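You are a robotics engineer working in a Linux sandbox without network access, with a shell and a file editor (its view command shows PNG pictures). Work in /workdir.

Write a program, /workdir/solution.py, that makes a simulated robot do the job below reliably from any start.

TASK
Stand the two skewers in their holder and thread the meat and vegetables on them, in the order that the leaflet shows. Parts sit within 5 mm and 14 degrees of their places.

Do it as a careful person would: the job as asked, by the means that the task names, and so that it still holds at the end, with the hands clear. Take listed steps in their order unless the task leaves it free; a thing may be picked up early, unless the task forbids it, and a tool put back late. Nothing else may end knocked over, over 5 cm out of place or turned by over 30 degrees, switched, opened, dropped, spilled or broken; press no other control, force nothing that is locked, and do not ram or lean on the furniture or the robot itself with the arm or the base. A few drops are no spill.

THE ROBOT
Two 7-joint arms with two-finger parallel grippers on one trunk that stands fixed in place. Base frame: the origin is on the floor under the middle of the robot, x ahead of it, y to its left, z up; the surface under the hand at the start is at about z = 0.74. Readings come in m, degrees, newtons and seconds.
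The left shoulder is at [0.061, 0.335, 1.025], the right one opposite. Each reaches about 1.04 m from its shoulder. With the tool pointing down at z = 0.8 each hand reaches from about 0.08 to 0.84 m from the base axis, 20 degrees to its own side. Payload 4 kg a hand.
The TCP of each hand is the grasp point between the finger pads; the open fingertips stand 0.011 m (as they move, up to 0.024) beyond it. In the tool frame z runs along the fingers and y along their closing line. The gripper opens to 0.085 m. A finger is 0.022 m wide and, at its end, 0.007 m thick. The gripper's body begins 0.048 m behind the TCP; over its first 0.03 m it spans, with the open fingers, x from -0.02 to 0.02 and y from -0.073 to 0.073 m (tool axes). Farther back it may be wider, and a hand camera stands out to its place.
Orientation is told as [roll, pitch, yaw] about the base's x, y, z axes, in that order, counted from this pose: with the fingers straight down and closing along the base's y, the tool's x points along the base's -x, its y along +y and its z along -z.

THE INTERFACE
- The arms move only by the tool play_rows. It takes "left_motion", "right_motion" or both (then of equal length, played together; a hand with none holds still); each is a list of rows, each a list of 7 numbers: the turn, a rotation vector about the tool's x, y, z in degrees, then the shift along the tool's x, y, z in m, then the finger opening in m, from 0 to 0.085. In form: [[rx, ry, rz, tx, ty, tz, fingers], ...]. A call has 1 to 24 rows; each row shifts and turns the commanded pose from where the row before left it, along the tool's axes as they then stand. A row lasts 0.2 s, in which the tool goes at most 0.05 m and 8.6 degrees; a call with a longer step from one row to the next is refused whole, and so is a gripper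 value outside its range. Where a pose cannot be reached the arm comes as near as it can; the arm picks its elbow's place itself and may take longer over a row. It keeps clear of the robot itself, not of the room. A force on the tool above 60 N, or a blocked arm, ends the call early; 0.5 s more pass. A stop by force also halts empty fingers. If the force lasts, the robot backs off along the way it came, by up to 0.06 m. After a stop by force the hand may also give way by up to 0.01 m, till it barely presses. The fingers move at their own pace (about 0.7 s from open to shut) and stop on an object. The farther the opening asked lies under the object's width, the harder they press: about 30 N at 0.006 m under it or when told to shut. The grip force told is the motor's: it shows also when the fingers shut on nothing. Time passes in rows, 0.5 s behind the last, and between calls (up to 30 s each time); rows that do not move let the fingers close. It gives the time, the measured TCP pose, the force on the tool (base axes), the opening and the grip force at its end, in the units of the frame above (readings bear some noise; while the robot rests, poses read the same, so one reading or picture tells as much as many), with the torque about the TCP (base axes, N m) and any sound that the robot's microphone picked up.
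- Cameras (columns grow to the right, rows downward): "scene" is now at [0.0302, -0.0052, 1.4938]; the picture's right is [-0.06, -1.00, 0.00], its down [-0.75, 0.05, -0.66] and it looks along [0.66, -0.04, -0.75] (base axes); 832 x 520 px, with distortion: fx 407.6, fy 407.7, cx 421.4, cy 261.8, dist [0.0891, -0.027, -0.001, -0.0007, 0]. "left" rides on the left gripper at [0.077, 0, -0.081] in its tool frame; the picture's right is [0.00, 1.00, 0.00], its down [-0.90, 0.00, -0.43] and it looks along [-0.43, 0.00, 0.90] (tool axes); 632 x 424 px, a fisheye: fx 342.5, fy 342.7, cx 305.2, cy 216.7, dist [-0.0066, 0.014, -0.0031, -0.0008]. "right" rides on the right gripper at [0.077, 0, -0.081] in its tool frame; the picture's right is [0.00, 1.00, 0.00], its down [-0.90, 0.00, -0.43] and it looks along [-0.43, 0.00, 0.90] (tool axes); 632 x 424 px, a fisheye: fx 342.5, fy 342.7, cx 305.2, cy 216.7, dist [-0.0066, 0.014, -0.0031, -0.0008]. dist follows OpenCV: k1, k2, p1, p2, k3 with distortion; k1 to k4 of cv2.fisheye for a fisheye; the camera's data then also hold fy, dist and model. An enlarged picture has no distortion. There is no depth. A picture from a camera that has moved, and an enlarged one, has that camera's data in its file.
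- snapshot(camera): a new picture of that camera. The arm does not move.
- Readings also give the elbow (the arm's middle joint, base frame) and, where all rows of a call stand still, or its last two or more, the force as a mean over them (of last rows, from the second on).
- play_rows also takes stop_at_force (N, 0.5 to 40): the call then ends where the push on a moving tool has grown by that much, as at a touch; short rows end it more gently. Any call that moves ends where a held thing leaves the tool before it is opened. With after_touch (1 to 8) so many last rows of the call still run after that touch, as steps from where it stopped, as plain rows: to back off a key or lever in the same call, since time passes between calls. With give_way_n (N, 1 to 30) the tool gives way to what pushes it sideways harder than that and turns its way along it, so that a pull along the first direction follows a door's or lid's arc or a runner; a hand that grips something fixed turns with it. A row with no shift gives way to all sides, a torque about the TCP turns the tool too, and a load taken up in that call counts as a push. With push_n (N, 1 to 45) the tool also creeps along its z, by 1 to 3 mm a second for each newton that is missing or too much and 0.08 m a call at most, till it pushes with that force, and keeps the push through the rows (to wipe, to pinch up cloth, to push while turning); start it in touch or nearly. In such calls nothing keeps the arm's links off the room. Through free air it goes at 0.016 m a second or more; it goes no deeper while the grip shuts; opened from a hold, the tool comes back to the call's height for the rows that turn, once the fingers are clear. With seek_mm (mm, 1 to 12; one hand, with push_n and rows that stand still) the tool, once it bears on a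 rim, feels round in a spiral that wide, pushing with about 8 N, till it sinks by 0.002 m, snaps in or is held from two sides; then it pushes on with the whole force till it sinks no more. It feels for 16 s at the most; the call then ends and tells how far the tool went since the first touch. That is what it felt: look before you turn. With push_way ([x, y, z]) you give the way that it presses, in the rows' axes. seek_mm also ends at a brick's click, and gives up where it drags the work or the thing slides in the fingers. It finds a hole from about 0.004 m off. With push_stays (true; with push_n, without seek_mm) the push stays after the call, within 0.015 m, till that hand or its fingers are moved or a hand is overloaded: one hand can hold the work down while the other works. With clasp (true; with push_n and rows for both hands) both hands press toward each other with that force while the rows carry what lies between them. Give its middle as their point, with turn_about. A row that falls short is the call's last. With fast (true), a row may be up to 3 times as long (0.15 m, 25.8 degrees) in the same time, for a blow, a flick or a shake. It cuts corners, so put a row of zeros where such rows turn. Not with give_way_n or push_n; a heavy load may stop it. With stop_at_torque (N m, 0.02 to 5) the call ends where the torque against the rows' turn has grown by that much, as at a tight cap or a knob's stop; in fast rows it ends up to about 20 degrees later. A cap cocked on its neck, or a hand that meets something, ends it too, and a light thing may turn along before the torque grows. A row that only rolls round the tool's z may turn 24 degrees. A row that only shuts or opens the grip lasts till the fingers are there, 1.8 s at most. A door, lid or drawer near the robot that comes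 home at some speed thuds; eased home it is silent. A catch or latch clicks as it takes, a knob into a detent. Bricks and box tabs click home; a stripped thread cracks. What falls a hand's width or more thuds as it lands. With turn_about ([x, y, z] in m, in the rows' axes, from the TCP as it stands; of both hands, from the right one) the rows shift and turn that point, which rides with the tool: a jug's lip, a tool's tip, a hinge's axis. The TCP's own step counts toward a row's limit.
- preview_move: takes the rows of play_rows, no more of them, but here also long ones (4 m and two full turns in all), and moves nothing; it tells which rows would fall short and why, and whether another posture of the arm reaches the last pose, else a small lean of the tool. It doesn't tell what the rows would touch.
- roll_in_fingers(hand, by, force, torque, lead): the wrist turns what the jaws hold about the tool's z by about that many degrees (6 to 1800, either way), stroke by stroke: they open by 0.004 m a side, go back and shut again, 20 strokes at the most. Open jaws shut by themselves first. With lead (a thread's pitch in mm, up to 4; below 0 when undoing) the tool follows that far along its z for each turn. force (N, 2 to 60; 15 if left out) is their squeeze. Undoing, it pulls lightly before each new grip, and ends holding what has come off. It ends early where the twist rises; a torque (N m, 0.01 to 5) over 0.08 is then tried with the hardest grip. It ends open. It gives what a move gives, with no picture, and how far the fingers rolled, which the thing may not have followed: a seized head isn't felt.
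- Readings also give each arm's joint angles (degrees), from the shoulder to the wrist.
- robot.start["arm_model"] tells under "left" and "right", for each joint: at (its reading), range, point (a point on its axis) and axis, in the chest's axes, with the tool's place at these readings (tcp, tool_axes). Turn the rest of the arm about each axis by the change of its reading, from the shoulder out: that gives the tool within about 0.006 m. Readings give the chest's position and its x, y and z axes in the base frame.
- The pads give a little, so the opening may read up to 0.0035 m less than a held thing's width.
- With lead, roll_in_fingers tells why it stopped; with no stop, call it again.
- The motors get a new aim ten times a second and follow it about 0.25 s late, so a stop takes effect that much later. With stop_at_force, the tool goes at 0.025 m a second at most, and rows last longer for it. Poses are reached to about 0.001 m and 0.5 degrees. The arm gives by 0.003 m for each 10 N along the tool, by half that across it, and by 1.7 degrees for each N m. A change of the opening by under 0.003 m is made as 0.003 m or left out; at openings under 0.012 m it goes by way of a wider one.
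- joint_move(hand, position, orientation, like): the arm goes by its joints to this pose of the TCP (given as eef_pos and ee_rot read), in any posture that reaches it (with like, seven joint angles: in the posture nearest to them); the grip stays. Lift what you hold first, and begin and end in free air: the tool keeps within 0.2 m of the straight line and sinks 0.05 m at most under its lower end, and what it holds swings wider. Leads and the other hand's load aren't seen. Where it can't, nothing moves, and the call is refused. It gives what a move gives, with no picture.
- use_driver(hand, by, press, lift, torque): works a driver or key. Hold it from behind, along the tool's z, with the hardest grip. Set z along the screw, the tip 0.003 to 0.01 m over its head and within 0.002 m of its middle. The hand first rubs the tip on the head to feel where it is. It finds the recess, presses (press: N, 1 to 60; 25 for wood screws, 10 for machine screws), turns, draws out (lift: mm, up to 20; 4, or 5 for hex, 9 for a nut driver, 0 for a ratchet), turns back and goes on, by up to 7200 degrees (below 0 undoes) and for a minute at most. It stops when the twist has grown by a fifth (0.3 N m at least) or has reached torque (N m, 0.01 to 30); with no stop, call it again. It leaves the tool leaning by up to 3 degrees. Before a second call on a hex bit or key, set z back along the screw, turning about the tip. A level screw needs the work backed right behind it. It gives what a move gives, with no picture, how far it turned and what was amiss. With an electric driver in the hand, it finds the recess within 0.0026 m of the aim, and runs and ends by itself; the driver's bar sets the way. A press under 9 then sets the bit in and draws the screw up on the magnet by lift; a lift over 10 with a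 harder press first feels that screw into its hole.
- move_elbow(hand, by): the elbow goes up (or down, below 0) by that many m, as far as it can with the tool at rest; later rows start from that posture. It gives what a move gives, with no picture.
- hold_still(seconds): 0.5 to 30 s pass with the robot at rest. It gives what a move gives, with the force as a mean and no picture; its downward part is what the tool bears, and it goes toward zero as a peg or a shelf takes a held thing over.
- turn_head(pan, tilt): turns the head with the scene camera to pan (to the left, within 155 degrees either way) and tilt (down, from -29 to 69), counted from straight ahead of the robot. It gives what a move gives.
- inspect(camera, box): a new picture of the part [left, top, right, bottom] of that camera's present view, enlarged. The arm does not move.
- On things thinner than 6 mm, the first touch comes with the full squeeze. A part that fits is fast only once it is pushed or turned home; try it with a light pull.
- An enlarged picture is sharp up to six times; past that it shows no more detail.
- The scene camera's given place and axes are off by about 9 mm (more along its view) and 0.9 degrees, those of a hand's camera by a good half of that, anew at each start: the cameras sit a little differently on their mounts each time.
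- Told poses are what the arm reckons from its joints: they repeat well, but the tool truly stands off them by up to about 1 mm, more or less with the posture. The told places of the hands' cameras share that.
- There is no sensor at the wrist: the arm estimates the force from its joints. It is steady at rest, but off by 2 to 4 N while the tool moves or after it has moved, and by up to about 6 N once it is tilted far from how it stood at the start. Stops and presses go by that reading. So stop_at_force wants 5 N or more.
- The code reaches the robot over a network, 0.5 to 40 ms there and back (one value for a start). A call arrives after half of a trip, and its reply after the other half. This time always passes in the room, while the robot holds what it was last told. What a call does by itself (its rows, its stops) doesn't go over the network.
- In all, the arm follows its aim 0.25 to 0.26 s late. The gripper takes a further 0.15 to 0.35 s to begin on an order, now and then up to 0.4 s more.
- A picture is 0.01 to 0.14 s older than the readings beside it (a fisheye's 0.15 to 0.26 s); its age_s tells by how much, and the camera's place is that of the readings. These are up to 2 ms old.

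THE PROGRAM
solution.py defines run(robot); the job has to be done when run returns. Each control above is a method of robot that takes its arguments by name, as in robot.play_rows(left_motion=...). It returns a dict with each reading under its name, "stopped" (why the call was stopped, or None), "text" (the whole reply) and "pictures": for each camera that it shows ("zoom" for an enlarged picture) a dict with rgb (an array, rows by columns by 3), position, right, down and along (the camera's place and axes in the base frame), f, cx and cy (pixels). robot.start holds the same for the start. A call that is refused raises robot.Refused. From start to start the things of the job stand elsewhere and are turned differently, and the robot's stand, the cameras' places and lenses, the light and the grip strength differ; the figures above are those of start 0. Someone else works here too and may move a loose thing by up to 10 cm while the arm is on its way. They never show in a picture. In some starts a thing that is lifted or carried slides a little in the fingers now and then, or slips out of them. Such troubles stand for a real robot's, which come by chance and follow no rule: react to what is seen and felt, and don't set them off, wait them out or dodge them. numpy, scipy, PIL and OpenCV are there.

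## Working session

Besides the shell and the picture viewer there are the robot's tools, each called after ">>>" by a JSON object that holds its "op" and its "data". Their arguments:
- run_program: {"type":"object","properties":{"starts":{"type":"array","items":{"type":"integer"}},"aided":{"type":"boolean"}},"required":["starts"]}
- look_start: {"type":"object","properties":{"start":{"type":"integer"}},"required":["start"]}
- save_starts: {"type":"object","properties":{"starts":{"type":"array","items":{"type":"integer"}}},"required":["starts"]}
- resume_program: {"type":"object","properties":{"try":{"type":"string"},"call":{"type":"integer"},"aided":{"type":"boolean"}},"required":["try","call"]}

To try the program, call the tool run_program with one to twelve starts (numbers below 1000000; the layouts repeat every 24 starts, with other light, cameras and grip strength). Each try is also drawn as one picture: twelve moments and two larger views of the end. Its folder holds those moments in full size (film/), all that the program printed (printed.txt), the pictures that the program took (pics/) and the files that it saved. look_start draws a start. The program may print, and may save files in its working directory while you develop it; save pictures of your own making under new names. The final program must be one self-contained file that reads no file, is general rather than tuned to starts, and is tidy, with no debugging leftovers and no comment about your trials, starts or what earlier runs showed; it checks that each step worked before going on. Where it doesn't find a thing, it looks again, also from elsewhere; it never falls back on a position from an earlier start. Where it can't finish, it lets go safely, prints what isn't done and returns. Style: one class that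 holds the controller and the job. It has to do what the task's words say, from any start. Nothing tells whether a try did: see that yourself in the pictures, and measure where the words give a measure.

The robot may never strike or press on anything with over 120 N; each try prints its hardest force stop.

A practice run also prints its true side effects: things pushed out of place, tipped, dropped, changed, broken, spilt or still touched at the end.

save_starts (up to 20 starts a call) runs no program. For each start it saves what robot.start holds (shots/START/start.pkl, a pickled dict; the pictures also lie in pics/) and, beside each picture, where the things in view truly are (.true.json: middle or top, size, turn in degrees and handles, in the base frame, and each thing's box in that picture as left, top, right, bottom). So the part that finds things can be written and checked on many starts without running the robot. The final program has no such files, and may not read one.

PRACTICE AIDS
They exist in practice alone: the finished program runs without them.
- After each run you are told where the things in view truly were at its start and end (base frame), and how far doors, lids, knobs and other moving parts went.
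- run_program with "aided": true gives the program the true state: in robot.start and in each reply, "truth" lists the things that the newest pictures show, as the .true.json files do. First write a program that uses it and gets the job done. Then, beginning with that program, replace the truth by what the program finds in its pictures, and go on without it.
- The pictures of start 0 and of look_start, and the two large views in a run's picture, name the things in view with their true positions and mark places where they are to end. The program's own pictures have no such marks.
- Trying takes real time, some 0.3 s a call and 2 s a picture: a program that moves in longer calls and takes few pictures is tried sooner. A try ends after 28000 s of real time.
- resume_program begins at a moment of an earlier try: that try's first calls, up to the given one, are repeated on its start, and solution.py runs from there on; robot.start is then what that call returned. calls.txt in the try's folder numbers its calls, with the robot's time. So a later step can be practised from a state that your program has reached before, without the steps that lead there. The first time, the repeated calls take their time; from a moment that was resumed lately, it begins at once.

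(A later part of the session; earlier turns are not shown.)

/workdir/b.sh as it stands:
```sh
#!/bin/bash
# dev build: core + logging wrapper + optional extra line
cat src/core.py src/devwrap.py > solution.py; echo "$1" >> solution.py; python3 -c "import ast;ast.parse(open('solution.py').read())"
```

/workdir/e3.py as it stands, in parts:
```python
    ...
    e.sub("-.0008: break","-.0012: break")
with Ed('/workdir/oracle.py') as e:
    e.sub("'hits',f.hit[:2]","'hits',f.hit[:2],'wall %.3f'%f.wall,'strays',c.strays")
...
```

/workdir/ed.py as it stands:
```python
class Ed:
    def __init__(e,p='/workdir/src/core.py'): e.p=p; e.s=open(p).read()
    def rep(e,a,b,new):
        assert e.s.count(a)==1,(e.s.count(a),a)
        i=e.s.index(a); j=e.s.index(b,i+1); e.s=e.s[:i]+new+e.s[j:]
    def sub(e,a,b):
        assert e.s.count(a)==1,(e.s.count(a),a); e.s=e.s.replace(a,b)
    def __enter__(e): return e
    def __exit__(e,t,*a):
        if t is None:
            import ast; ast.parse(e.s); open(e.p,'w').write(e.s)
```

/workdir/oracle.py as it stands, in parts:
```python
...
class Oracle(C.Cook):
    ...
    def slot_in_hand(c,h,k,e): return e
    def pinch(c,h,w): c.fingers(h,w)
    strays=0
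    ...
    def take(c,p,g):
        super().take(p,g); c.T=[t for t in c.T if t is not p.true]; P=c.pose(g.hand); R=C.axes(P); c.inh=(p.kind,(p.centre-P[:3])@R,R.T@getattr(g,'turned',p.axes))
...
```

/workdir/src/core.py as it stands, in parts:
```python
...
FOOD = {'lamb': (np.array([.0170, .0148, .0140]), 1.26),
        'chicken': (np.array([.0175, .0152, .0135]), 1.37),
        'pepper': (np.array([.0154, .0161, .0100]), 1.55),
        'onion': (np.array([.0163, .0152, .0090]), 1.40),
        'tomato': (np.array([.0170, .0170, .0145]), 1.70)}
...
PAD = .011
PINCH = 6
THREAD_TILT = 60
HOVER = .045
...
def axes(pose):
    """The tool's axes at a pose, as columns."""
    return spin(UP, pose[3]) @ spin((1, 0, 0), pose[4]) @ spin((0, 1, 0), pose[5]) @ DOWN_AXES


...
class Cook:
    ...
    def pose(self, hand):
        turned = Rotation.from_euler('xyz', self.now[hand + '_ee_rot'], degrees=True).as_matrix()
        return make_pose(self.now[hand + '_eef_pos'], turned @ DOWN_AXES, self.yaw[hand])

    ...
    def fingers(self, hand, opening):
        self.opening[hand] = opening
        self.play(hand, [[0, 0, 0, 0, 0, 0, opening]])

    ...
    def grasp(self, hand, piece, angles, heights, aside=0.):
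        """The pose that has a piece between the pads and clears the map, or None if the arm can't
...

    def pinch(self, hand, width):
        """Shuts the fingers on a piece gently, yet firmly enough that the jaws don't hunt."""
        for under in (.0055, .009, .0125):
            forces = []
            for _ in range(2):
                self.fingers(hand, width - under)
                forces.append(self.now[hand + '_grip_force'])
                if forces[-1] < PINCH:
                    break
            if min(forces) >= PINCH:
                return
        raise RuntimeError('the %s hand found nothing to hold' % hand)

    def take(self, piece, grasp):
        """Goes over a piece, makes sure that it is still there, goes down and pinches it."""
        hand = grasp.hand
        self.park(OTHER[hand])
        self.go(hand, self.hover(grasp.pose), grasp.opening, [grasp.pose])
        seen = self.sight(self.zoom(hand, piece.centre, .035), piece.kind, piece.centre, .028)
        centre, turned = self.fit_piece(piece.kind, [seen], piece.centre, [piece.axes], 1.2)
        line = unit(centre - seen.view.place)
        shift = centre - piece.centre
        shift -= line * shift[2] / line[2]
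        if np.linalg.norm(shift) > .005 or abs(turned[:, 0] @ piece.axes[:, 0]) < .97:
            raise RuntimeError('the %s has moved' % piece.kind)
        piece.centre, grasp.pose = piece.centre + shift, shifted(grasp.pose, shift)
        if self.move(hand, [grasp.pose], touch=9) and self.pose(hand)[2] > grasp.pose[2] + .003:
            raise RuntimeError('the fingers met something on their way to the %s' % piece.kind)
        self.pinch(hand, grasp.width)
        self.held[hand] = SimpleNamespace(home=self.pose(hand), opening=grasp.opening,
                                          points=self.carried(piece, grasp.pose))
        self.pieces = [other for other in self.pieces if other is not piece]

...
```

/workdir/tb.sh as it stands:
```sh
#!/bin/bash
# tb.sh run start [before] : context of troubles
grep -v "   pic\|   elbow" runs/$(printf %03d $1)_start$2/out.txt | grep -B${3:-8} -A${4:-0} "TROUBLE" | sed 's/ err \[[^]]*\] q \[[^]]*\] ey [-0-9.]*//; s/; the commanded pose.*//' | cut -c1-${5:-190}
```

```bash
cd /workdir && cat > e1.py <<'EOF'
from ed import Ed
with Ed() as e:
    e.rep("    def pinch(self","    def take(self",'''    def pinch(self, hand, piece):
        """Shuts the fingers on a piece gently, yet firmly enough that the jaws don't hunt."""
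        closing = axes(self.pose(hand))[:, 1] @ piece.axes
        width = 2 * FOOD[piece.kind][0][np.abs(closing).argmax()]
        for under in (.0045, .0075, .0105):
            for _ in range(2):
                self.fingers(hand, width - under)
                if self.now[hand + '_grip_force'] < PINCH:
                    break
            else:
                return
        raise RuntimeError('the %s hand found nothing to hold' % hand)

''')
    e.sub("PINCH = 6\n","PINCH = 5.5\n")
    e.sub("self.pinch(hand, grasp.width)","self.pinch(hand, piece)")
with Ed('oracle.py') as e:
    e.sub("def pinch(c,h,w): c.fingers(h,w)","def pinch(c,h,p): c.fingers(h,.028)")
EOF
python3 e1.py; ./tb.sh 18 7 12 2 170 | head -52; ./tb.sh 18 19 9 1 170
```

```text
   fingers l (0.0266) 0.0288 6.3
   fingers l (0.0266) 0.0288 6.2
   slot [9.7 0.4 7.6] change [-0.1 0.5 -0.2] TRUE [0.711, 0.06, 0.766] err [-0.5 -0.4 -0.0] yaw -95.0 tilt 0
   mv 368 l 1 [712.1 70.9 820.5|84 0 60] g 28.8 6.5 
   mv 370 l 2 [712.5 70.7 900.7|84 0 60] g 28.8 6.2 
   mv 371 l 2 [712.5 70.7 980.2|84 0 60] g 28.8 6.1 
   mv 373 l 6 [720.6 -130.5 1013.4|90 0 60] g 28.4 5.2 
   mv 374 l 1 [720.6 -130.5 987.4|90 0 60] g 28.4 4.6 
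   mv 375 l 1 [720.6 -130.5 987.4|90 0 60] g 28.4 4.5 
   mv 376 l 1 [720.6 -130.5 987.4|90 0 60] g 28.4 4.8 
   mv 377 l 1 [720.6 -130.5 987.4|90 0 60] g 28.4 4.7 
   slot [7.5 0.5 3.8] change [-2.2 0.0 -3.8] TRUE [0.72, -0.138, 0.977] err [-0.6 0.7 1.5] yaw -94.0 tilt 1
TROUBLE the lamb has slid in the fingers
377/523 > recover
   mv 378 l 1 [719.9 -130.3 1012.9|90 0 60] g 28.4 4.7 
378/525 > put left [712.0 70.9 776.5|84 0 60]
   mv 380 l 4 [713.7 30.7 1018.5|85 0 60] g 28.4 5.5 
   mv 382 l 2 [712.1 70.9 980.3|84 0 60] g 28.4 4.7 
   !! ['heard: thud', 'stopped in row 4 (left hand): the held thing left the tool
   fingers l (0.0266) 0.0264 0.0
what the left hand carried slipped out
383/531 > recover
   fingers l (0.0600) 0.0604 0.0
   mv 386 l 4 [719.8 -65.1 835.0|90 0 60] g 60.4 0.0 
   share 0.00
TROUBLE the lamb is not on its seat
386/536 > recover
386/536 > survey lamb
--
  blade [720.6 -260.7] vs socket [1.8 -0.9]
   mv 457 r 14 [670.0 -630.1 1050.0|180 0 22] g 84.8 0.1 
457/632 > examine {kind=chicken centre=[649.5 -442.1 765.5]}
   mv 460 r 8 [583.9 -397.2 842.0|170 25 18] g 84.8 0.0 
   mv 462 r 8 [571.2 -466.8 839.3|170 -25 18] g 84.8 0.1 
   {kind=chicken centre=[648.1 -440.4 765.5] flat=True tilt=0 yaw=68} TRUE [0.648, -0.44, 0.765] err [0.1 -0.4 0.5] yaw 70.0 tilt 0
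462/642 > thread {kind=chicken centre=[648.1 -440.4 765.5] flat=True tilt=0 yaw=68} {hand=right pose=[644.0 -450.7 775.4|248 0 60] width=0.0304 hold=0.0079}
462/642 > take {kind=chicken centre=[648.1 -440.4 765.5] flat=True tilt=0 yaw=68} {hand=right pose=[644.0 -450.7 775.4|248 0 60] width=0.0304 hold=0.0079}
   fingers r (0.0394) 0.04 0.1
   mv 468 r 5 [595.5 -461.6 832.9|196 -17 32] g 40.0 0.1 
   mv 472 r 5 [619.7 -456.2 826.7|222 -8 46] g 40.0 0.0 
   mv 475 r 5 [644.0 -450.7 820.4|248 0 60] g 40.0 0.0 
TROUBLE the chicken is not where it was
475/657 > recover
475/657 > survey chicken
--
   mv 1270 r 7 [670.0 -630.1 1050.0|180 0 22] g 48.4 0.1 
   la[584 -52] ch[608 242] to[ 673 -462] ()
1270/1613 > examine {kind=tomato centre=[672.9 -462.2 766.5]}
   fingers r (0.0850) 0.0853 0.0
   mv 1274 r 8 [613.9 -413.7 846.1|168 26 15] g 85.3 0.0 
   mv 1276 r 8 [590.2 -480.6 837.3|168 -24 21] g 85.3 0.0 
   {kind=tomato centre=[668.6 -456.1 767.7] flat=False tilt=15 yaw=92} TRUE [0.672, -0.459, 0.767] err [-3.4 2.9 0.7] yaw 85.0 tilt 180
   fingers l (0.0266) 0.0288 6.5
   slot [9.7 0.3 7.1] change [-0.1 0.9 -0.2] TRUE [0.649, 0.14, 0.766] err [0.5 -0.5 -0.0] yaw 135.0 tilt 0
   mv 710 l 1 [642.1 147.6 820.2|135 0 60] g 28.8 7.0 
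   mv 714 l 12 [720.6 -28.5 1013.2|90 0 60] g 28.4 5.8 
   mv 715 l 1 [720.6 -28.5 987.2|90 0 60] g 28.4 6.3 
   mv 716 l 1 [720.6 -28.5 987.2|90 0 60] g 28.4 5.7 
   mv 717 l 1 [720.6 -28.5 987.2|90 0 60] g 28.4 5.7 
   mv 718 l 1 [720.6 -28.5 987.2|90 0 60] g 28.4 5.7 
   slot [8.8 -0.1 5.6] change [-0.8 -0.4 -1.4] TRUE [0.721, -0.039, 0.977] err [0.1 1.4 0.5] yaw 87.0 tilt 5
TROUBLE the lamb has slid in the fingers
718/986 > recover
--
   mv 1028 l 2 [559.5 135.1 832.7|151 -20 26] g 38.8 0.1 
   mv 1031 l 9 [625.4 149.7 820.5|108 0 60] g 38.8 0.1 
   mv 1034 l 1 [626.5 149.2 775.5|108 0 60] g 38.8 0.1 
   fingers l (0.0266) 0.0288 6.1
   fingers l (0.0266) 0.0288 6.4
   slot [9.3 0.2 8.0] change [-0.2 0.3 -0.4] TRUE [0.629, 0.139, 0.766] err [0.5 -0.1 -0.0] yaw -72.0 tilt 0
   mv 1038 l 1 [626.1 150.0 820.9|108 -0 60] g 28.8 6.3 
   !! ['stopped in row 4 (left hand): the held thing left the tool
   fingers l (0.0266) 0.0256 0.0
TROUBLE what the left hand carried slipped out
1040/1401 > recover
--
   mv 1115 l 2 [563.4 143.9 860.2|155 -15 35] g 39.2 0.2 
   mv 1118 l 8 [621.5 147.0 820.5|138 0 60] g 39.2 0.1 
   mv 1120 l 1 [622.1 147.4 775.5|138 0 60] g 39.2 0.1 
   fingers l (0.0266) 0.0288 6.5
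   fingers l (0.0266) 0.0288 5.9
   slot [9.3 0.3 7.5] change [-0.1 0.1 -0.2] TRUE [0.63, 0.14, 0.766] err [0.2 0.0 -0.0] yaw 137.0 tilt 0
   mv 1124 l 1 [622.2 147.8 820.6|138 0 60] g 28.8 6.1 
   !! ['heard: thud', 'stopped in row 7 (left hand): the held thing left the tool
   fingers l (0.0266) 0.026 0.1
TROUBLE what the left hand carried slipped out
1128/1501 > recover
--
   fingers l (0.0261) 0.0284 8.5
   fingers l (0.0261) 0.0284 7.3
   slot [9.6 0.1 7.3] change [-0.1 -0.1 -0.2] TRUE [0.63, 0.14, 0.766] err [-0.4 -0.3 -0.0] yaw 163.0 tilt 0
   mv 1215 l 1 [618.9 142.8 820.4|164 -0 60] g 28.0 8.3 
   mv 1219 l 16 [720.4 -28.3 1013.4|90 0 60] g 28.0 8.6 
   mv 1220 l 1 [720.4 -28.3 987.4|90 0 60] g 28.0 8.2 
   mv 1221 l 1 [720.4 -28.3 987.4|90 0 60] g 28.0 8.3 
   mv 1222 l 1 [720.4 -28.3 987.4|90 0 60] g 28.0 8.5 
   slot [8.7 -0.3 5.8] change [-0.9 -0.4 -1.5] TRUE [0.72, -0.039, 0.976] err [0.5 1.5 2.1] yaw 87.0 tilt 5
TROUBLE the lamb has slid in the fingers
1222/1629 > recover
```

```bash
cd /workdir && cp src/core.py src/core_020.py && ./b.sh "_OPT['stop']=lambda s: s.now['t']>2600 or len(_TROUBLE)>25"
```

```text
(no output)
```

>>> {"op": "run_program", "data": {"starts": [25,40,31,36,46,26,29,30,41,28,43,47], "aided": true}}

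```text
start 25: the program ran to its end; ended at 989 s after 682 calls; force stops 0; side effects: none; picture: runs/020_start25/film.png
truly, at the start (base frame, m): beech-handled skewer middle [0.556, -0.053, 0.759], turned 180.0 degrees; beech-handled skewer middle [0.604, -0.053, 0.759], turned -180.0 degrees; lamb cube middle [0.666, -0.036, 0.757], turned -9.0 degrees; onion chunk middle [0.504, -0.185, 0.749], turned 142.0 degrees; lamb cube middle [0.75, 0.182, 0.766], turned 56.0 degrees; pepper chunk middle [0.598, -0.254, 0.755], turned -84.0 degrees; lamb cube middle [0.694, 0.245, 0.766], turned 115.0 degrees; chicken cube middle [0.685, 0.392, 0.754], turned -2.0 degrees; pepper chunk middle [0.775, -0.341, 0.762], turned -165.0 degrees; chicken cube middle [0.815, 0.091, 0.754], turned 75.0 degrees; small tomato middle [0.757, -0.095, 0.76], turned -167.0 degrees; chicken cube middle [0.628, 0.103, 0.758], turned 91.0 degrees; blue prep board middle [0.661, -0.38, 0.746], turned -83.0 degrees; white prep board middle [0.685, 0.24, 0.746], turned -90.0 degrees
truly, at the end (base frame, m): beech-handled skewer middle [0.72, -0.11, 0.853], turned -90.0 degrees; beech-handled skewer middle [0.72, 0.01, 0.853], turned -90.0 degrees; lamb cube middle [0.72, 0.01, 0.822], turned -94.0 degrees; onion chunk middle [0.72, 0.01, 0.845], turned 87.0 degrees; lamb cube middle [0.72, 0.009, 0.916], turned 89.0 degrees; pepper chunk middle [0.72, -0.11, 0.845], turned -92.0 degrees; lamb cube middle [0.72, 0.01, 0.868], turned 88.0 degrees; chicken cube middle [0.72, -0.109, 0.924], turned -92.0 degrees; pepper chunk middle [0.72, 0.009, 0.892], turned -91.0 degrees; chicken cube middle [0.72, -0.11, 0.821], turned 88.0 degrees; small tomato middle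 [0.719, -0.109, 0.896], turned 90.0 degrees; chicken cube middle [0.719, -0.109, 0.868], turned 89.0 degrees; blue prep board middle [0.661, -0.38, 0.746], turned -83.0 degrees; white prep board middle [0.685, 0.24, 0.746], turned -90.0 degrees
t 989 real 1342 pics 177 standing 2 threaded [5, 5] []

start 40: the program ran to its end; ended at 911 s after 609 calls; force stops 0; side effects: none; picture: runs/020_start40/film.png
truly, at the start (base frame, m): beech-handled skewer middle [0.556, -0.103, 0.759], turned 180.0 degrees; beech-handled skewer middle [0.604, -0.103, 0.759], turned -180.0 degrees; lamb cube middle [0.837, 0.246, 0.754], turned -49.0 degrees; onion chunk middle [0.816, -0.105, 0.749], turned 170.0 degrees; lamb cube middle [0.653, 0.147, 0.766], turned 159.0 degrees; pepper chunk middle [0.759, -0.458, 0.762], turned -92.0 degrees; lamb cube middle [0.51, 0.089, 0.754], turned 28.0 degrees; chicken cube middle [0.588, 0.078, 0.754], turned -65.0 degrees; pepper chunk middle [0.672, -0.303, 0.762], turned -106.0 degrees; chicken cube middle [0.566, 0.298, 0.765], turned 173.0 degrees; small tomato middle [0.674, -0.516, 0.766], turned -109.0 degrees; chicken cube middle [0.742, 0.148, 0.765], turned 116.0 degrees; white prep board middle [0.649, 0.223, 0.746], turned -88.0 degrees; blue prep board middle [0.672, -0.414, 0.746], turned -102.0 degrees
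truly, at the end (base frame, m): beech-handled skewer middle [0.72, -0.16, 0.853], turned -90.0 degrees; beech-handled skewer middle [0.72, -0.04, 0.853], turned -90.0 degrees; lamb cube middle [0.72, -0.041, 0.916], turned -93.0 degrees; onion chunk middle [0.72, -0.041, 0.845], turned 89.0 degrees; lamb cube middle [0.72, -0.04, 0.822], turned 87.0 degrees; pepper chunk middle [0.72, -0.041, 0.892], turned -89.0 degrees; lamb cube middle [0.72, -0.04, 0.868], turned -94.0 degrees; chicken cube middle [0.72, -0.16, 0.821], turned 88.0 degrees; pepper chunk middle [0.72, -0.16, 0.845], turned -93.0 degrees; chicken cube middle [0.72, -0.16, 0.924], turned 88.0 degrees; small tomato middle [0.72, -0.159, 0.896], turned -91.0 degrees; chicken cube middle [0.72, -0.16, 0.868], turned 88.0 degrees; white prep board middle [0.649, 0.223, 0.746], turned -88.0 degrees; blue prep board middle [0.672, -0.414, 0.746], turned -102.0 degrees
t 911 real 1261 pics 167 standing 2 threaded [5, 5] []

start 31: the program ran to its end; ended at 1063 s after 701 calls; force stops 0; side effects: none; picture: runs/020_start31/film.png
truly, at the start (base frame, m): beech-handled skewer middle [0.556, -0.203, 0.759], turned 180.0 degrees; beech-handled skewer middle [0.604, -0.203, 0.759], turned -180.0 degrees; lamb cube middle [0.734, -0.227, 0.76], turned 24.0 degrees; onion chunk middle [0.661, -0.224, 0.749], turned -92.0 degrees; lamb cube middle [0.766, -0.063, 0.754], turned -80.0 degrees; pepper chunk middle [0.535, -0.547, 0.762], turned 77.0 degrees; lamb cube middle [0.583, -0.052, 0.754], turned 90.0 degrees; chicken cube middle [0.774, -0.166, 0.756], turned -131.0 degrees; pepper chunk middle [0.571, -0.606, 0.762], turned 86.0 degrees; chicken cube middle [0.605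, 0.24, 0.757], turned 5.0 degrees; small tomato middle [0.814, -0.645, 0.756], turned -42.0 degrees; chicken cube middle [0.824, 0.197, 0.758], turned -8.0 degrees; white prep board middle [0.69, 0.111, 0.746], turned -84.0 degrees; blue prep board middle [0.657, -0.519, 0.746], turned -99.0 degrees
truly, at the end (base frame, m): beech-handled skewer middle [0.72, -0.26, 0.853], turned -90.0 degrees; beech-handled skewer middle [0.72, -0.14, 0.853], turned -90.0 degrees; lamb cube middle [0.72, -0.141, 0.868], turned 90.0 degrees; onion chunk middle [0.72, -0.14, 0.845], turned -94.0 degrees; lamb cube middle [0.72, -0.14, 0.822], turned -94.0 degrees; pepper chunk middle [0.72, -0.261, 0.845], turned 89.0 degrees; lamb cube middle [0.72, -0.14, 0.916], turned 89.0 degrees; chicken cube middle [0.72, -0.259, 0.821], turned 89.0 degrees; pepper chunk middle [0.72, -0.14, 0.892], turned 87.0 degrees; chicken cube middle [0.72, -0.26, 0.924], turned -92.0 degrees; small tomato middle [0.72, -0.261, 0.896], turned 90.0 degrees; chicken cube middle [0.72, -0.259, 0.868], turned -93.0 degrees; blue prep board middle [0.657, -0.519, 0.746], turned -99.0 degrees; white prep board middle [0.69, 0.111, 0.746], turned -84.0 degrees
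t 1063 real 1425 pics 187 standing 2 threaded [5, 5] []

start 36: the program ran to its end; ended at 962 s after 648 calls; force stops 0; side effects: none; picture: runs/020_start36/film.png
truly, at the start (base frame, m): beech-handled skewer middle [0.556, -0.103, 0.759], turned 180.0 degrees; beech-handled skewer middle [0.604, -0.103, 0.759], turned -180.0 degrees; lamb cube middle [0.701, -0.07, 0.76], turned 120.0 degrees; onion chunk middle [0.647, -0.372, 0.761], turned -51.0 degrees; lamb cube middle [0.646, 0.287, 0.766], turned 173.0 degrees; pepper chunk middle [0.585, -0.373, 0.762], turned 39.0 degrees; lamb cube middle [0.766, 0.336, 0.766], turned -48.0 degrees; chicken cube middle [0.749, 0.142, 0.765], turned 69.0 degrees; pepper chunk middle [0.648, -0.483, 0.762], turned 108.0 degrees; chicken cube middle [0.507, 0.06, 0.754], turned 4.0 degrees; small tomato middle [0.672, -0.228, 0.755], turned -47.0 degrees; chicken cube middle [0.78, 0.271, 0.765], turned -75.0 degrees; blue prep board middle [0.678, -0.377, 0.746], turned -97.0 degrees; white prep board middle [0.658, 0.232, 0.746], turned -87.0 degrees
truly, at the end (base frame, m): beech-handled skewer middle [0.72, -0.04, 0.853], turned -90.0 degrees; beech-handled skewer middle [0.72, -0.16, 0.853], turned -91.0 degrees; lamb cube middle [0.72, -0.04, 0.822], turned 89.0 degrees; onion chunk middle [0.72, -0.04, 0.845], turned 88.0 degrees; lamb cube middle [0.72, -0.04, 0.868], turned 88.0 degrees; pepper chunk middle [0.72, -0.16, 0.845], turned -92.0 degrees; lamb cube middle [0.72, -0.04, 0.916], turned -94.0 degrees; chicken cube middle [0.719, -0.161, 0.868], turned 88.0 degrees; pepper chunk middle [0.72, -0.04, 0.892], turned -93.0 degrees; chicken cube middle [0.72, -0.16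, 0.821], turned 88.0 degrees; small tomato middle [0.72, -0.16, 0.896], turned -90.0 degrees; chicken cube middle [0.72, -0.16, 0.924], turned -93.0 degrees; white prep board middle [0.658, 0.232, 0.746], turned -87.0 degrees; blue prep board middle [0.678, -0.377, 0.746], turned -97.0 degrees
t 962 real 1361 pics 177 standing 2 threaded [5, 5] ['118 what the left hand carried slipped out']

start 46: the program ran to its end; ended at 1230 s after 835 calls; force stops 0; side effects: none; picture: runs/020_start46/film.png
truly, at the start (base frame, m): beech-handled skewer middle [0.556, -0.103, 0.759], turned 180.0 degrees; beech-handled skewer middle [0.604, -0.103, 0.759], turned -180.0 degrees; lamb cube middle [0.698, -0.062, 0.76], turned 97.0 degrees; onion chunk middle [0.669, 0.002, 0.752], turned -178.0 degrees; lamb cube middle [0.604, 0.262, 0.766], turned -18.0 degrees; pepper chunk middle [0.502, -0.425, 0.75], turned 43.0 degrees; lamb cube middle [0.689, -0.12, 0.76], turned 56.0 degrees; chicken cube middle [0.752, 0.273, 0.765], turned 176.0 degrees; pepper chunk middle [0.743, -0.236, 0.75], turned 178.0 degrees; chicken cube middle [0.786, 0.008, 0.754], turned 140.0 degrees; small tomato middle [0.78, -0.087, 0.755], turned -56.0 degrees; chicken cube middle [0.681, 0.348, 0.754], turned 179.0 degrees; blue prep board middle [0.647, -0.37, 0.746], turned -91.0 degrees; white prep board middle [0.685, 0.19, 0.746], turned -90.0 degrees
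truly, at the end (base frame, m): beech-handled skewer middle [0.72, -0.16, 0.853], turned -90.0 degrees; beech-handled skewer middle [0.72, -0.04, 0.853], turned -90.0 degrees; lamb cube middle [0.72, -0.04, 0.822], turned 89.0 degrees; onion chunk middle [0.72, -0.041, 0.845], turned -91.0 degrees; lamb cube middle [0.72, -0.041, 0.916], turned -90.0 degrees; pepper chunk middle [0.72, -0.041, 0.892], turned 90.0 degrees; lamb cube middle [0.72, -0.041, 0.868], turned 90.0 degrees; chicken cube middle [0.72, -0.16, 0.868], turned -93.0 degrees; pepper chunk middle [0.72, -0.16, 0.845], turned -91.0 degrees; chicken cube middle [0.72, -0.16, 0.821], turned 89.0 degrees; small tomato middle [0.719, -0.16, 0.896], turned 90.0 degrees; chicken cube middle [0.72, -0.16, 0.924], turned 88.0 degrees; white prep board middle [0.685, 0.19, 0.746], turned -90.0 degrees; blue prep board middle [0.647, -0.37, 0.746], turned -91.0 degrees
t 1230 real 1606 pics 212 standing 2 threaded [5, 5] ['692 the lamb is not where it was']

start 26: the program ran to its end; ended at 1027 s after 674 calls; force stops 0; side effects: none; picture: runs/020_start26/film.png
truly, at the start (base frame, m): beech-handled skewer middle [0.556, -0.153, 0.759], turned 180.0 degrees; beech-handled skewer middle [0.604, -0.153, 0.759], turned -180.0 degrees; lamb cube middle [0.519, 0.167, 0.754], turned 25.0 degrees; onion chunk middle [0.619, -0.534, 0.761], turned -165.0 degrees; lamb cube middle [0.682, -0.026, 0.757], turned -92.0 degrees; pepper chunk middle [0.603, -0.396, 0.762], turned -64.0 degrees; lamb cube middle [0.503, -0.005, 0.754], turned 173.0 degrees; chicken cube middle [0.691, -0.113, 0.76], turned 157.0 degrees; pepper chunk middle [0.554, -0.562, 0.755], turned -133.0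 degrees; chicken cube middle [0.835, 0.114, 0.754], turned 163.0 degrees; small tomato middle [0.659, -0.253, 0.754], turned -167.0 degrees; chicken cube middle [0.61, 0.071, 0.765], turned 107.0 degrees; blue prep board middle [0.637, -0.434, 0.746], turned -93.0 degrees; white prep board middle [0.691, 0.138, 0.746], turned -90.0 degrees
truly, at the end (base frame, m): beech-handled skewer middle [0.72, -0.21, 0.853], turned -91.0 degrees; beech-handled skewer middle [0.72, -0.09, 0.853], turned -90.0 degrees; lamb cube middle [0.72, -0.09, 0.916], turned 91.0 degrees; onion chunk middle [0.72, -0.09, 0.845], turned -92.0 degrees; lamb cube middle [0.72, -0.09, 0.822], turned -91.0 degrees; pepper chunk middle [0.72, -0.209, 0.845], turned 90.0 degrees; lamb cube middle [0.72, -0.09, 0.868], turned 87.0 degrees; chicken cube middle [0.719, -0.209, 0.821], turned -90.0 degrees; pepper chunk middle [0.72, -0.09, 0.892], turned -91.0 degrees; chicken cube middle [0.719, -0.21, 0.924], turned 87.0 degrees; small tomato middle [0.72, -0.21, 0.896], turned 87.0 degrees; chicken cube middle [0.72, -0.209, 0.868], turned -92.0 degrees; white prep board middle [0.691, 0.138, 0.746], turned -90.0 degrees; blue prep board middle [0.637, -0.434, 0.746], turned -93.0 degrees
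t 1027 real 1378 pics 182 standing 2 threaded [5, 5] []

start 29: the program ran to its end; ended at 1049 s after 699 calls; force stops 0; side effects: none; picture: runs/020_start29/film.png
truly, at the start (base frame, m): beech-handled skewer middle [0.556, -0.053, 0.759], turned 180.0 degrees; beech-handled skewer middle [0.604, -0.053, 0.759], turned -180.0 degrees; lamb cube middle [0.774, 0.189, 0.754], turned 174.0 degrees; onion chunk middle [0.738, -0.444, 0.761], turned -122.0 degrees; lamb cube middle [0.651, -0.063, 0.754], turned 68.0 degrees; pepper chunk middle [0.659, -0.49, 0.754], turned -115.0 degrees; lamb cube middle [0.637, 0.142, 0.766], turned -156.0 degrees; chicken cube middle [0.72, 0.309, 0.765], turned -141.0 degrees; pepper chunk middle [0.774, -0.049, 0.752], turned -175.0 degrees; chicken cube middle [0.711, 0.406, 0.754], turned 32.0 degrees; small tomato middle [0.663, -0.182, 0.755], turned -7.0 degrees; chicken cube middle [0.718, 0.251, 0.765], turned 154.0 degrees; white prep board middle [0.632, 0.216, 0.746], turned -93.0 degrees; blue prep board middle [0.661, -0.353, 0.746], turned -98.0 degrees
truly, at the end (base frame, m): beech-handled skewer middle [0.72, -0.11, 0.853], turned -91.0 degrees; beech-handled skewer middle [0.72, 0.01, 0.853], turned -90.0 degrees; lamb cube middle [0.72, 0.009, 0.916], turned 89.0 degrees; onion chunk middle [0.72, 0.009, 0.845], turned -93.0 degrees; lamb cube middle [0.72, 0.009, 0.822], turned 90.0 degrees; pepper chunk middle [0.719, 0.009, 0.892], turned 89.0 degrees; lamb cube middle [0.72, 0.009, 0.868], turned 88.0 degrees; chicken cube middle [0.72, -0.111, 0.868], turned -96.0 degrees; pepper chunk middle [0.72, -0.111, 0.845], turned 89.0 degrees; chicken cube middle [0.72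, -0.111, 0.924], turned -97.0 degrees; small tomato middle [0.72, -0.111, 0.896], turned -91.0 degrees; chicken cube middle [0.72, -0.111, 0.821], turned 85.0 degrees; blue prep board middle [0.661, -0.353, 0.746], turned -98.0 degrees; white prep board middle [0.632, 0.216, 0.746], turned -93.0 degrees
t 1049 real 1384 pics 182 standing 2 threaded [5, 5] []

start 30: the program ran to its end; ended at 1007 s after 686 calls; force stops 0; side effects: none; picture: runs/020_start30/film.png
truly, at the start (base frame, m): beech-handled skewer middle [0.556, -0.103, 0.759], turned 180.0 degrees; beech-handled skewer middle [0.604, -0.103, 0.759], turned -180.0 degrees; lamb cube middle [0.516, 0.114, 0.766], turned -150.0 degrees; onion chunk middle [0.692, -0.322, 0.761], turned -13.0 degrees; lamb cube middle [0.714, 0.244, 0.766], turned 108.0 degrees; pepper chunk middle [0.551, -0.41, 0.752], turned -138.0 degrees; lamb cube middle [0.656, 0.195, 0.766], turned 164.0 degrees; chicken cube middle [0.751, -0.064, 0.76], turned -34.0 degrees; pepper chunk middle [0.81, -0.239, 0.75], turned -13.0 degrees; chicken cube middle [0.639, 0.123, 0.765], turned -78.0 degrees; small tomato middle [0.782, -0.544, 0.766], turned 161.0 degrees; chicken cube middle [0.688, -0.075, 0.76], turned 118.0 degrees; white prep board middle [0.636, 0.197, 0.746], turned -92.0 degrees; blue prep board middle [0.691, -0.44, 0.746], turned -94.0 degrees
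truly, at the end (base frame, m): beech-handled skewer middle [0.72, -0.16, 0.853], turned -90.0 degrees; beech-handled skewer middle [0.72, -0.04, 0.853], turned -90.0 degrees; lamb cube middle [0.72, -0.04, 0.822], turned 89.0 degrees; onion chunk middle [0.72, -0.04, 0.845], turned 86.0 degrees; lamb cube middle [0.72, -0.04, 0.868], turned 87.0 degrees; pepper chunk middle [0.72, -0.04, 0.892], turned 89.0 degrees; lamb cube middle [0.72, -0.04, 0.916], turned 89.0 degrees; chicken cube middle [0.72, -0.16, 0.821], turned 90.0 degrees; pepper chunk middle [0.72, -0.16, 0.845], turned -90.0 degrees; chicken cube middle [0.72, -0.161, 0.924], turned -92.0 degrees; small tomato middle [0.721, -0.161, 0.896], turned -89.0 degrees; chicken cube middle [0.72, -0.16, 0.868], turned 89.0 degrees; blue prep board middle [0.691, -0.44, 0.746], turned -94.0 degrees; white prep board middle [0.636, 0.197, 0.746], turned -92.0 degrees; skewer leaflet middle [0.904, 0.016, 0.873], turned -90.0 degrees
t 1007 real 1434 pics 182 standing 2 threaded [5, 5] ['292 the lamb is not where it was']

start 41: the program ran to its end; ended at 1326 s after 861 calls; force stops 0; side effects: none; picture: runs/020_start41/film.png
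truly, at the start (base frame, m): beech-handled skewer middle [0.556, -0.203, 0.759], turned 180.0 degrees; beech-handled skewer middle [0.604, -0.203, 0.759], turned -180.0 degrees; lamb cube middle [0.65, 0.229, 0.754], turned -132.0 degrees; onion chunk middle [0.675, -0.544, 0.761], turned -77.0 degrees; lamb cube middle [0.734, 0.237, 0.754], turned -112.0 degrees; pepper chunk middle [0.78, -0.492, 0.762], turned -139.0 degrees; lamb cube middle [0.634, -0.055, 0.757], turned -138.0 degrees; chicken cube middle [0.676, -0.059, 0.755], turned 10.0 degrees; pepper chunk middle [0.772, -0.39, 0.75], turned -163.0 degrees; chicken cube middle [0.744, -0.184, 0.76], turned 24.0 degrees; small tomato middle [0.59, -0.585, 0.766], turned 136.0 degrees; chicken cube middle [0.501, 0.1, 0.753], turned 3.0 degrees; white prep board middle [0.685, 0.09, 0.746], turned -90.0 degrees; blue prep board middle [0.678, -0.51, 0.746], turned -106.0 degrees
truly, at the end (base frame, m): beech-handled skewer middle [0.72, -0.26, 0.853], turned -92.0 degrees; beech-handled skewer middle [0.72, -0.14, 0.853], turned -90.0 degrees; lamb cube middle [0.72, -0.14, 0.868], turned 87.0 degrees; onion chunk middle [0.72, -0.14, 0.845], turned 88.0 degrees; lamb cube middle [0.72, -0.14, 0.916], turned 87.0 degrees; pepper chunk middle [0.72, -0.141, 0.892], turned -91.0 degrees; lamb cube middle [0.72, -0.141, 0.822], turned 91.0 degrees; chicken cube middle [0.72, -0.259, 0.821], turned -92.0 degrees; pepper chunk middle [0.72, -0.259, 0.845], turned 88.0 degrees; chicken cube middle [0.72, -0.259, 0.868], turned -93.0 degrees; small tomato middle [0.72, -0.259, 0.896], turned -95.0 degrees; chicken cube middle [0.72, -0.259, 0.924], turned -89.0 degrees; blue prep board middle [0.678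, -0.51, 0.746], turned -106.0 degrees; white prep board middle [0.685, 0.09, 0.746], turned -90.0 degrees
t 1326 real 1722 pics 229 standing 2 threaded [5, 5] ['93 the chicken has moved', '202 there is no way to take the skewer', '225 there is no way to take the skewer', '236 there is no way to take the skewer', '265 there is no way to take the skewer', '288 there is no way to take the skewer', '303 there is no way to take the skewer', '328 there is no way to take the skewer', '794 the pepper has slid in the fingers']

start 28: the program ran to its end; ended at 1417 s after 917 calls; force stops 0; side effects: none; picture: runs/020_start28/film.png
truly, at the start (base frame, m): beech-handled skewer middle [0.556, -0.103, 0.759], turned 180.0 degrees; beech-handled skewer middle [0.604, -0.103, 0.759], turned -180.0 degrees; lamb cube middle [0.669, -0.13, 0.757], turned -49.0 degrees; onion chunk middle [0.636, -0.51, 0.754], turned 106.0 degrees; lamb cube middle [0.628, 0.256, 0.766], turned 10.0 degrees; pepper chunk middle [0.744, -0.137, 0.756], turned -159.0 degrees; lamb cube middle [0.807, -0.132, 0.754], turned 76.0 degrees; chicken cube middle [0.667, 0.337, 0.765], turned 1.0 degrees; pepper chunk middle [0.701, -0.333, 0.762], turned 52.0 degrees; chicken cube middle [0.746, 0.083, 0.755], turned 11.0 degrees; small tomato middle [0.733, -0.407, 0.766], turned -123.0 degrees; chicken cube middle [0.7, 0.213, 0.765], turned 47.0 degrees; blue prep board middle [0.667, -0.378, 0.746], turned -104.0 degrees; white prep board middle [0.66, 0.219, 0.746], turned -81.0 degrees
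truly, at the end (base frame, m): beech-handled skewer middle [0.72, -0.04, 0.853], turned -90.0 degrees; beech-handled skewer middle [0.72, -0.16, 0.853], turned -90.0 degrees; lamb cube middle [0.72, -0.04, 0.822], turned -89.0 degrees; onion chunk middle [0.72, -0.041, 0.845], turned 88.0 degrees; lamb cube middle [0.721, -0.04, 0.868], turned 88.0 degrees; pepper chunk middle [0.72, -0.16, 0.845], turned 90.0 degrees; lamb cube middle [0.807, -0.132, 0.754], turned 76.0 degrees; chicken cube middle [0.667, 0.337, 0.765], turned 1.0 degrees; pepper chunk middle [0.72, -0.041, 0.892], turned -91.0 degrees; chicken cube middle [0.72, -0.16, 0.821], turned -90.0 degrees; small tomato middle [0.72, -0.16, 0.896], turned -90.0 degrees; chicken cube middle [0.72, -0.16, 0.868], turned 92.0 degrees; white prep board middle [0.66, 0.219, 0.746], turned -81.0 degrees; blue prep board middle [0.667, -0.378, 0.746], turned -104.0 degrees
t 1418 real 1875 pics 274 standing 2 threaded [4, 4] ['144 there is no way to move the lamb', '160 there is no way to move the lamb', '177 there is no way to move the lamb', '246 there is no way to move the lamb', '266 there is no way to move the lamb', '282 there is no way to move the lamb', '366 the lamb is not where it was', '945 what the left hand carried slipped out', '1193 the lamb is not where it was', '1207 there is no way to move the lamb', '1220 there is no way to move the lamb', '1236 the lamb is not where it was', '1252 the lamb is not where it was', '1266 there is no way to move the lamb']

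start 43: the program ran to its end; ended at 1064 s after 698 calls; force stops 0; side effects: none; picture: runs/020_start43/film.png
truly, at the start (base frame, m): beech-handled skewer middle [0.556, -0.103, 0.759], turned 180.0 degrees; beech-handled skewer middle [0.604, -0.103, 0.759], turned -180.0 degrees; lamb cube middle [0.796, -0.162, 0.754], turned 152.0 degrees; onion chunk middle [0.783, -0.333, 0.761], turned -39.0 degrees; lamb cube middle [0.554, 0.304, 0.766], turned -119.0 degrees; pepper chunk middle [0.714, -0.19, 0.756], turned 89.0 degrees; lamb cube middle [0.69, -0.031, 0.76], turned 111.0 degrees; chicken cube middle [0.698, 0.101, 0.759], turned 53.0 degrees; pepper chunk middle [0.567, -0.55, 0.762], turned -92.0 degrees; chicken cube middle [0.652, 0.038, 0.754], turned 120.0 degrees; small tomato middle [0.67, -0.242, 0.755], turned 4.0 degrees; chicken cube middle [0.732, -0.1, 0.76], turned -139.0 degrees; white prep board middle [0.644, 0.229, 0.746], turned -82.0 degrees; blue prep board middle [0.673, -0.438, 0.746], turned -91.0 degrees
truly, at the end (base frame, m): beech-handled skewer middle [0.72, -0.16, 0.853], turned -91.0 degrees; beech-handled skewer middle [0.72, -0.04, 0.853], turned -90.0 degrees; lamb cube middle [0.72, -0.04, 0.822], turned 88.0 degrees; onion chunk middle [0.72, -0.04, 0.845], turned -91.0 degrees; lamb cube middle [0.72, -0.04, 0.916], turned -91.0 degrees; pepper chunk middle [0.72, -0.16, 0.845], turned -90.0 degrees; lamb cube middle [0.72, -0.04, 0.868], turned 88.0 degrees; chicken cube middle [0.72, -0.159, 0.924], turned 88.0 degrees; pepper chunk middle [0.72, -0.04, 0.892], turned -90.0 degrees; chicken cube middle [0.72, -0.159, 0.868], turned 89.0 degrees; small tomato middle [0.72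, -0.159, 0.896], turned -90.0 degrees; chicken cube middle [0.72, -0.16, 0.821], turned -90.0 degrees; blue prep board middle [0.673, -0.438, 0.746], turned -91.0 degrees; white prep board middle [0.644, 0.229, 0.746], turned -82.0 degrees
t 1064 real 1502 pics 187 standing 2 threaded [5, 5] []

start 47: the program ran to its end; ended at 1024 s after 686 calls; force stops 0; side effects: none; picture: runs/020_start47/film.png
truly, at the start (base frame, m): beech-handled skewer middle [0.556, -0.103, 0.759], turned 180.0 degrees; beech-handled skewer middle [0.604, -0.103, 0.759], turned -180.0 degrees; lamb cube middle [0.806, -0.043, 0.754], turned 114.0 degrees; onion chunk middle [0.532, -0.465, 0.761], turned 114.0 degrees; lamb cube middle [0.649, 0.034, 0.755], turned 172.0 degrees; pepper chunk middle [0.695, -0.493, 0.762], turned -50.0 degrees; lamb cube middle [0.498, 0.18, 0.754], turned -121.0 degrees; chicken cube middle [0.582, 0.298, 0.765], turned -112.0 degrees; pepper chunk middle [0.73, -0.091, 0.756], turned -116.0 degrees; chicken cube middle [0.781, 0.273, 0.765], turned -6.0 degrees; small tomato middle [0.786, -0.241, 0.755], turned 1.0 degrees; chicken cube middle [0.571, 0.114, 0.765], turned 163.0 degrees; white prep board middle [0.648, 0.186, 0.746], turned -96.0 degrees; blue prep board middle [0.651, -0.416, 0.746], turned -96.0 degrees
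truly, at the end (base frame, m): beech-handled skewer middle [0.72, -0.16, 0.853], turned -90.0 degrees; beech-handled skewer middle [0.72, -0.04, 0.853], turned -93.0 degrees; lamb cube middle [0.72, -0.041, 0.822], turned 88.0 degrees; onion chunk middle [0.72, -0.04, 0.845], turned 87.0 degrees; lamb cube middle [0.72, -0.041, 0.868], turned -93.0 degrees; pepper chunk middle [0.72, -0.04, 0.892], turned 88.0 degrees; lamb cube middle [0.72, -0.041, 0.916], turned -91.0 degrees; chicken cube middle [0.72, -0.16, 0.924], turned -94.0 degrees; pepper chunk middle [0.72, -0.16, 0.845], turned 87.0 degrees; chicken cube middle [0.72, -0.16, 0.868], turned -90.0 degrees; small tomato middle [0.72, -0.16, 0.896], turned 89.0 degrees; chicken cube middle [0.72, -0.16, 0.821], turned -92.0 degrees; blue prep board middle [0.651, -0.416, 0.746], turned -96.0 degrees; white prep board middle [0.648, 0.186, 0.746], turned -96.0 degrees
t 1024 real 1445 pics 182 standing 2 threaded [5, 5] ['879 what the left hand carried slipped out']
```

```bash
cd /workdir && grep -v "   elbow\|   mv\|fingers\|strayed\|untwist\|recover" runs/020_start28/out.txt | awk '/^1[3-5][0-9]\/.*survey/{p=1} p' | cut -c1-230 | head -14; echo ...;  grep -v "   elbow\|   mv\|fingers\|strayed\|untwist\|recover" runs/020_start28/out.txt | grep -B8 "TROUBLE the lamb is not" | cut -c1-200 | head -30
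```

```text
132/213 > survey skewer
   pic 29 scene (518, 832)
   pic 30 scene (518, 832)
   stripes 0.16 0.71
   stripes 0.04 1.07
   la[629 141] la[ 812 -132] la[628 256] ch[668 339] ch[702 213] ch[749  83] pe[ 705 -333] pe[ 635 -321] on[ 644 -513] to[ 738 -408] ({middle=[558.6 -21.1 758.0] way=[20.9 -999.8 0.0]}, {middle=[606.2 -15.7 758.0] way=[2.1 -1000.0
136/221 > examine {kind=lamb centre=[812.2 -131.7 754.0]}
   pic 31 right (632, 632)
   pic 32 right (632, 632)
   {kind=lamb centre=[807.2 -133.2 754.0] flat=True tilt=0 yaw=77} TRUE [0.807, -0.132, 0.754] err [0.2 -1.2 0.0] yaw 76.0 tilt 0
144/231 > plan_move {kind=lamb centre=[807.2 -133.2 754.0] flat=True tilt=0 yaw=77} left
  237 -> None
TROUBLE there is no way to move the lamb
144/237 > survey skewer
...
  blade [720.7 -40.3] vs socket [0.7 -0.7]
355/524 > examine {kind=lamb centre=[629.2 140.9 766.0]}
   pic 71 left (632, 632)
   pic 72 left (632, 632)
   {kind=lamb centre=[629.1 140.9 766.0] flat=True tilt=0 yaw=161} TRUE [0.629, 0.141, 0.766] err [0.1 -0.1 -0.0] yaw -19.0 tilt 0
360/531 > thread {kind=lamb centre=[629.1 140.9 766.0] flat=True tilt=0 yaw=161} {hand=left pose=[618.6 144.5 775.5|161 0 60] width=0.0296 hold=0.0084}
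360/531 > take {kind=lamb centre=[629.1 140.9 766.0] flat=True tilt=0 yaw=161} {hand=left pose=[618.6 144.5 775.5|161 0 60] width=0.0296 hold=0.0084}
   pic 73 left (632, 632)
TROUBLE the lamb is not where it was
--
   share 1.00
1178/1581 > survey lamb
   pic 210 scene (518, 832)
   pic 211 scene (518, 832)
   la[ 812 -132] ch[667 338] ()
1182/1586 > examine {kind=lamb centre=[812.2 -131.7 754.0]}
   pic 212 right (632, 632)
   pic 213 right (632, 632)
TROUBLE the lamb is not where it was
--
TROUBLE there is no way to move the lamb
1220/1632 > survey lamb
   pic 222 scene (518, 832)
   pic 223 scene (518, 832)
   la[ 812 -132] ch[667 338] ()
1226/1639 > examine {kind=lamb centre=[812.3 -131.7 754.0]}
   pic 224 right (632, 632)
   pic 225 right (632, 632)
TROUBLE the lamb is not where it was
1236/1651 > survey lamb
```

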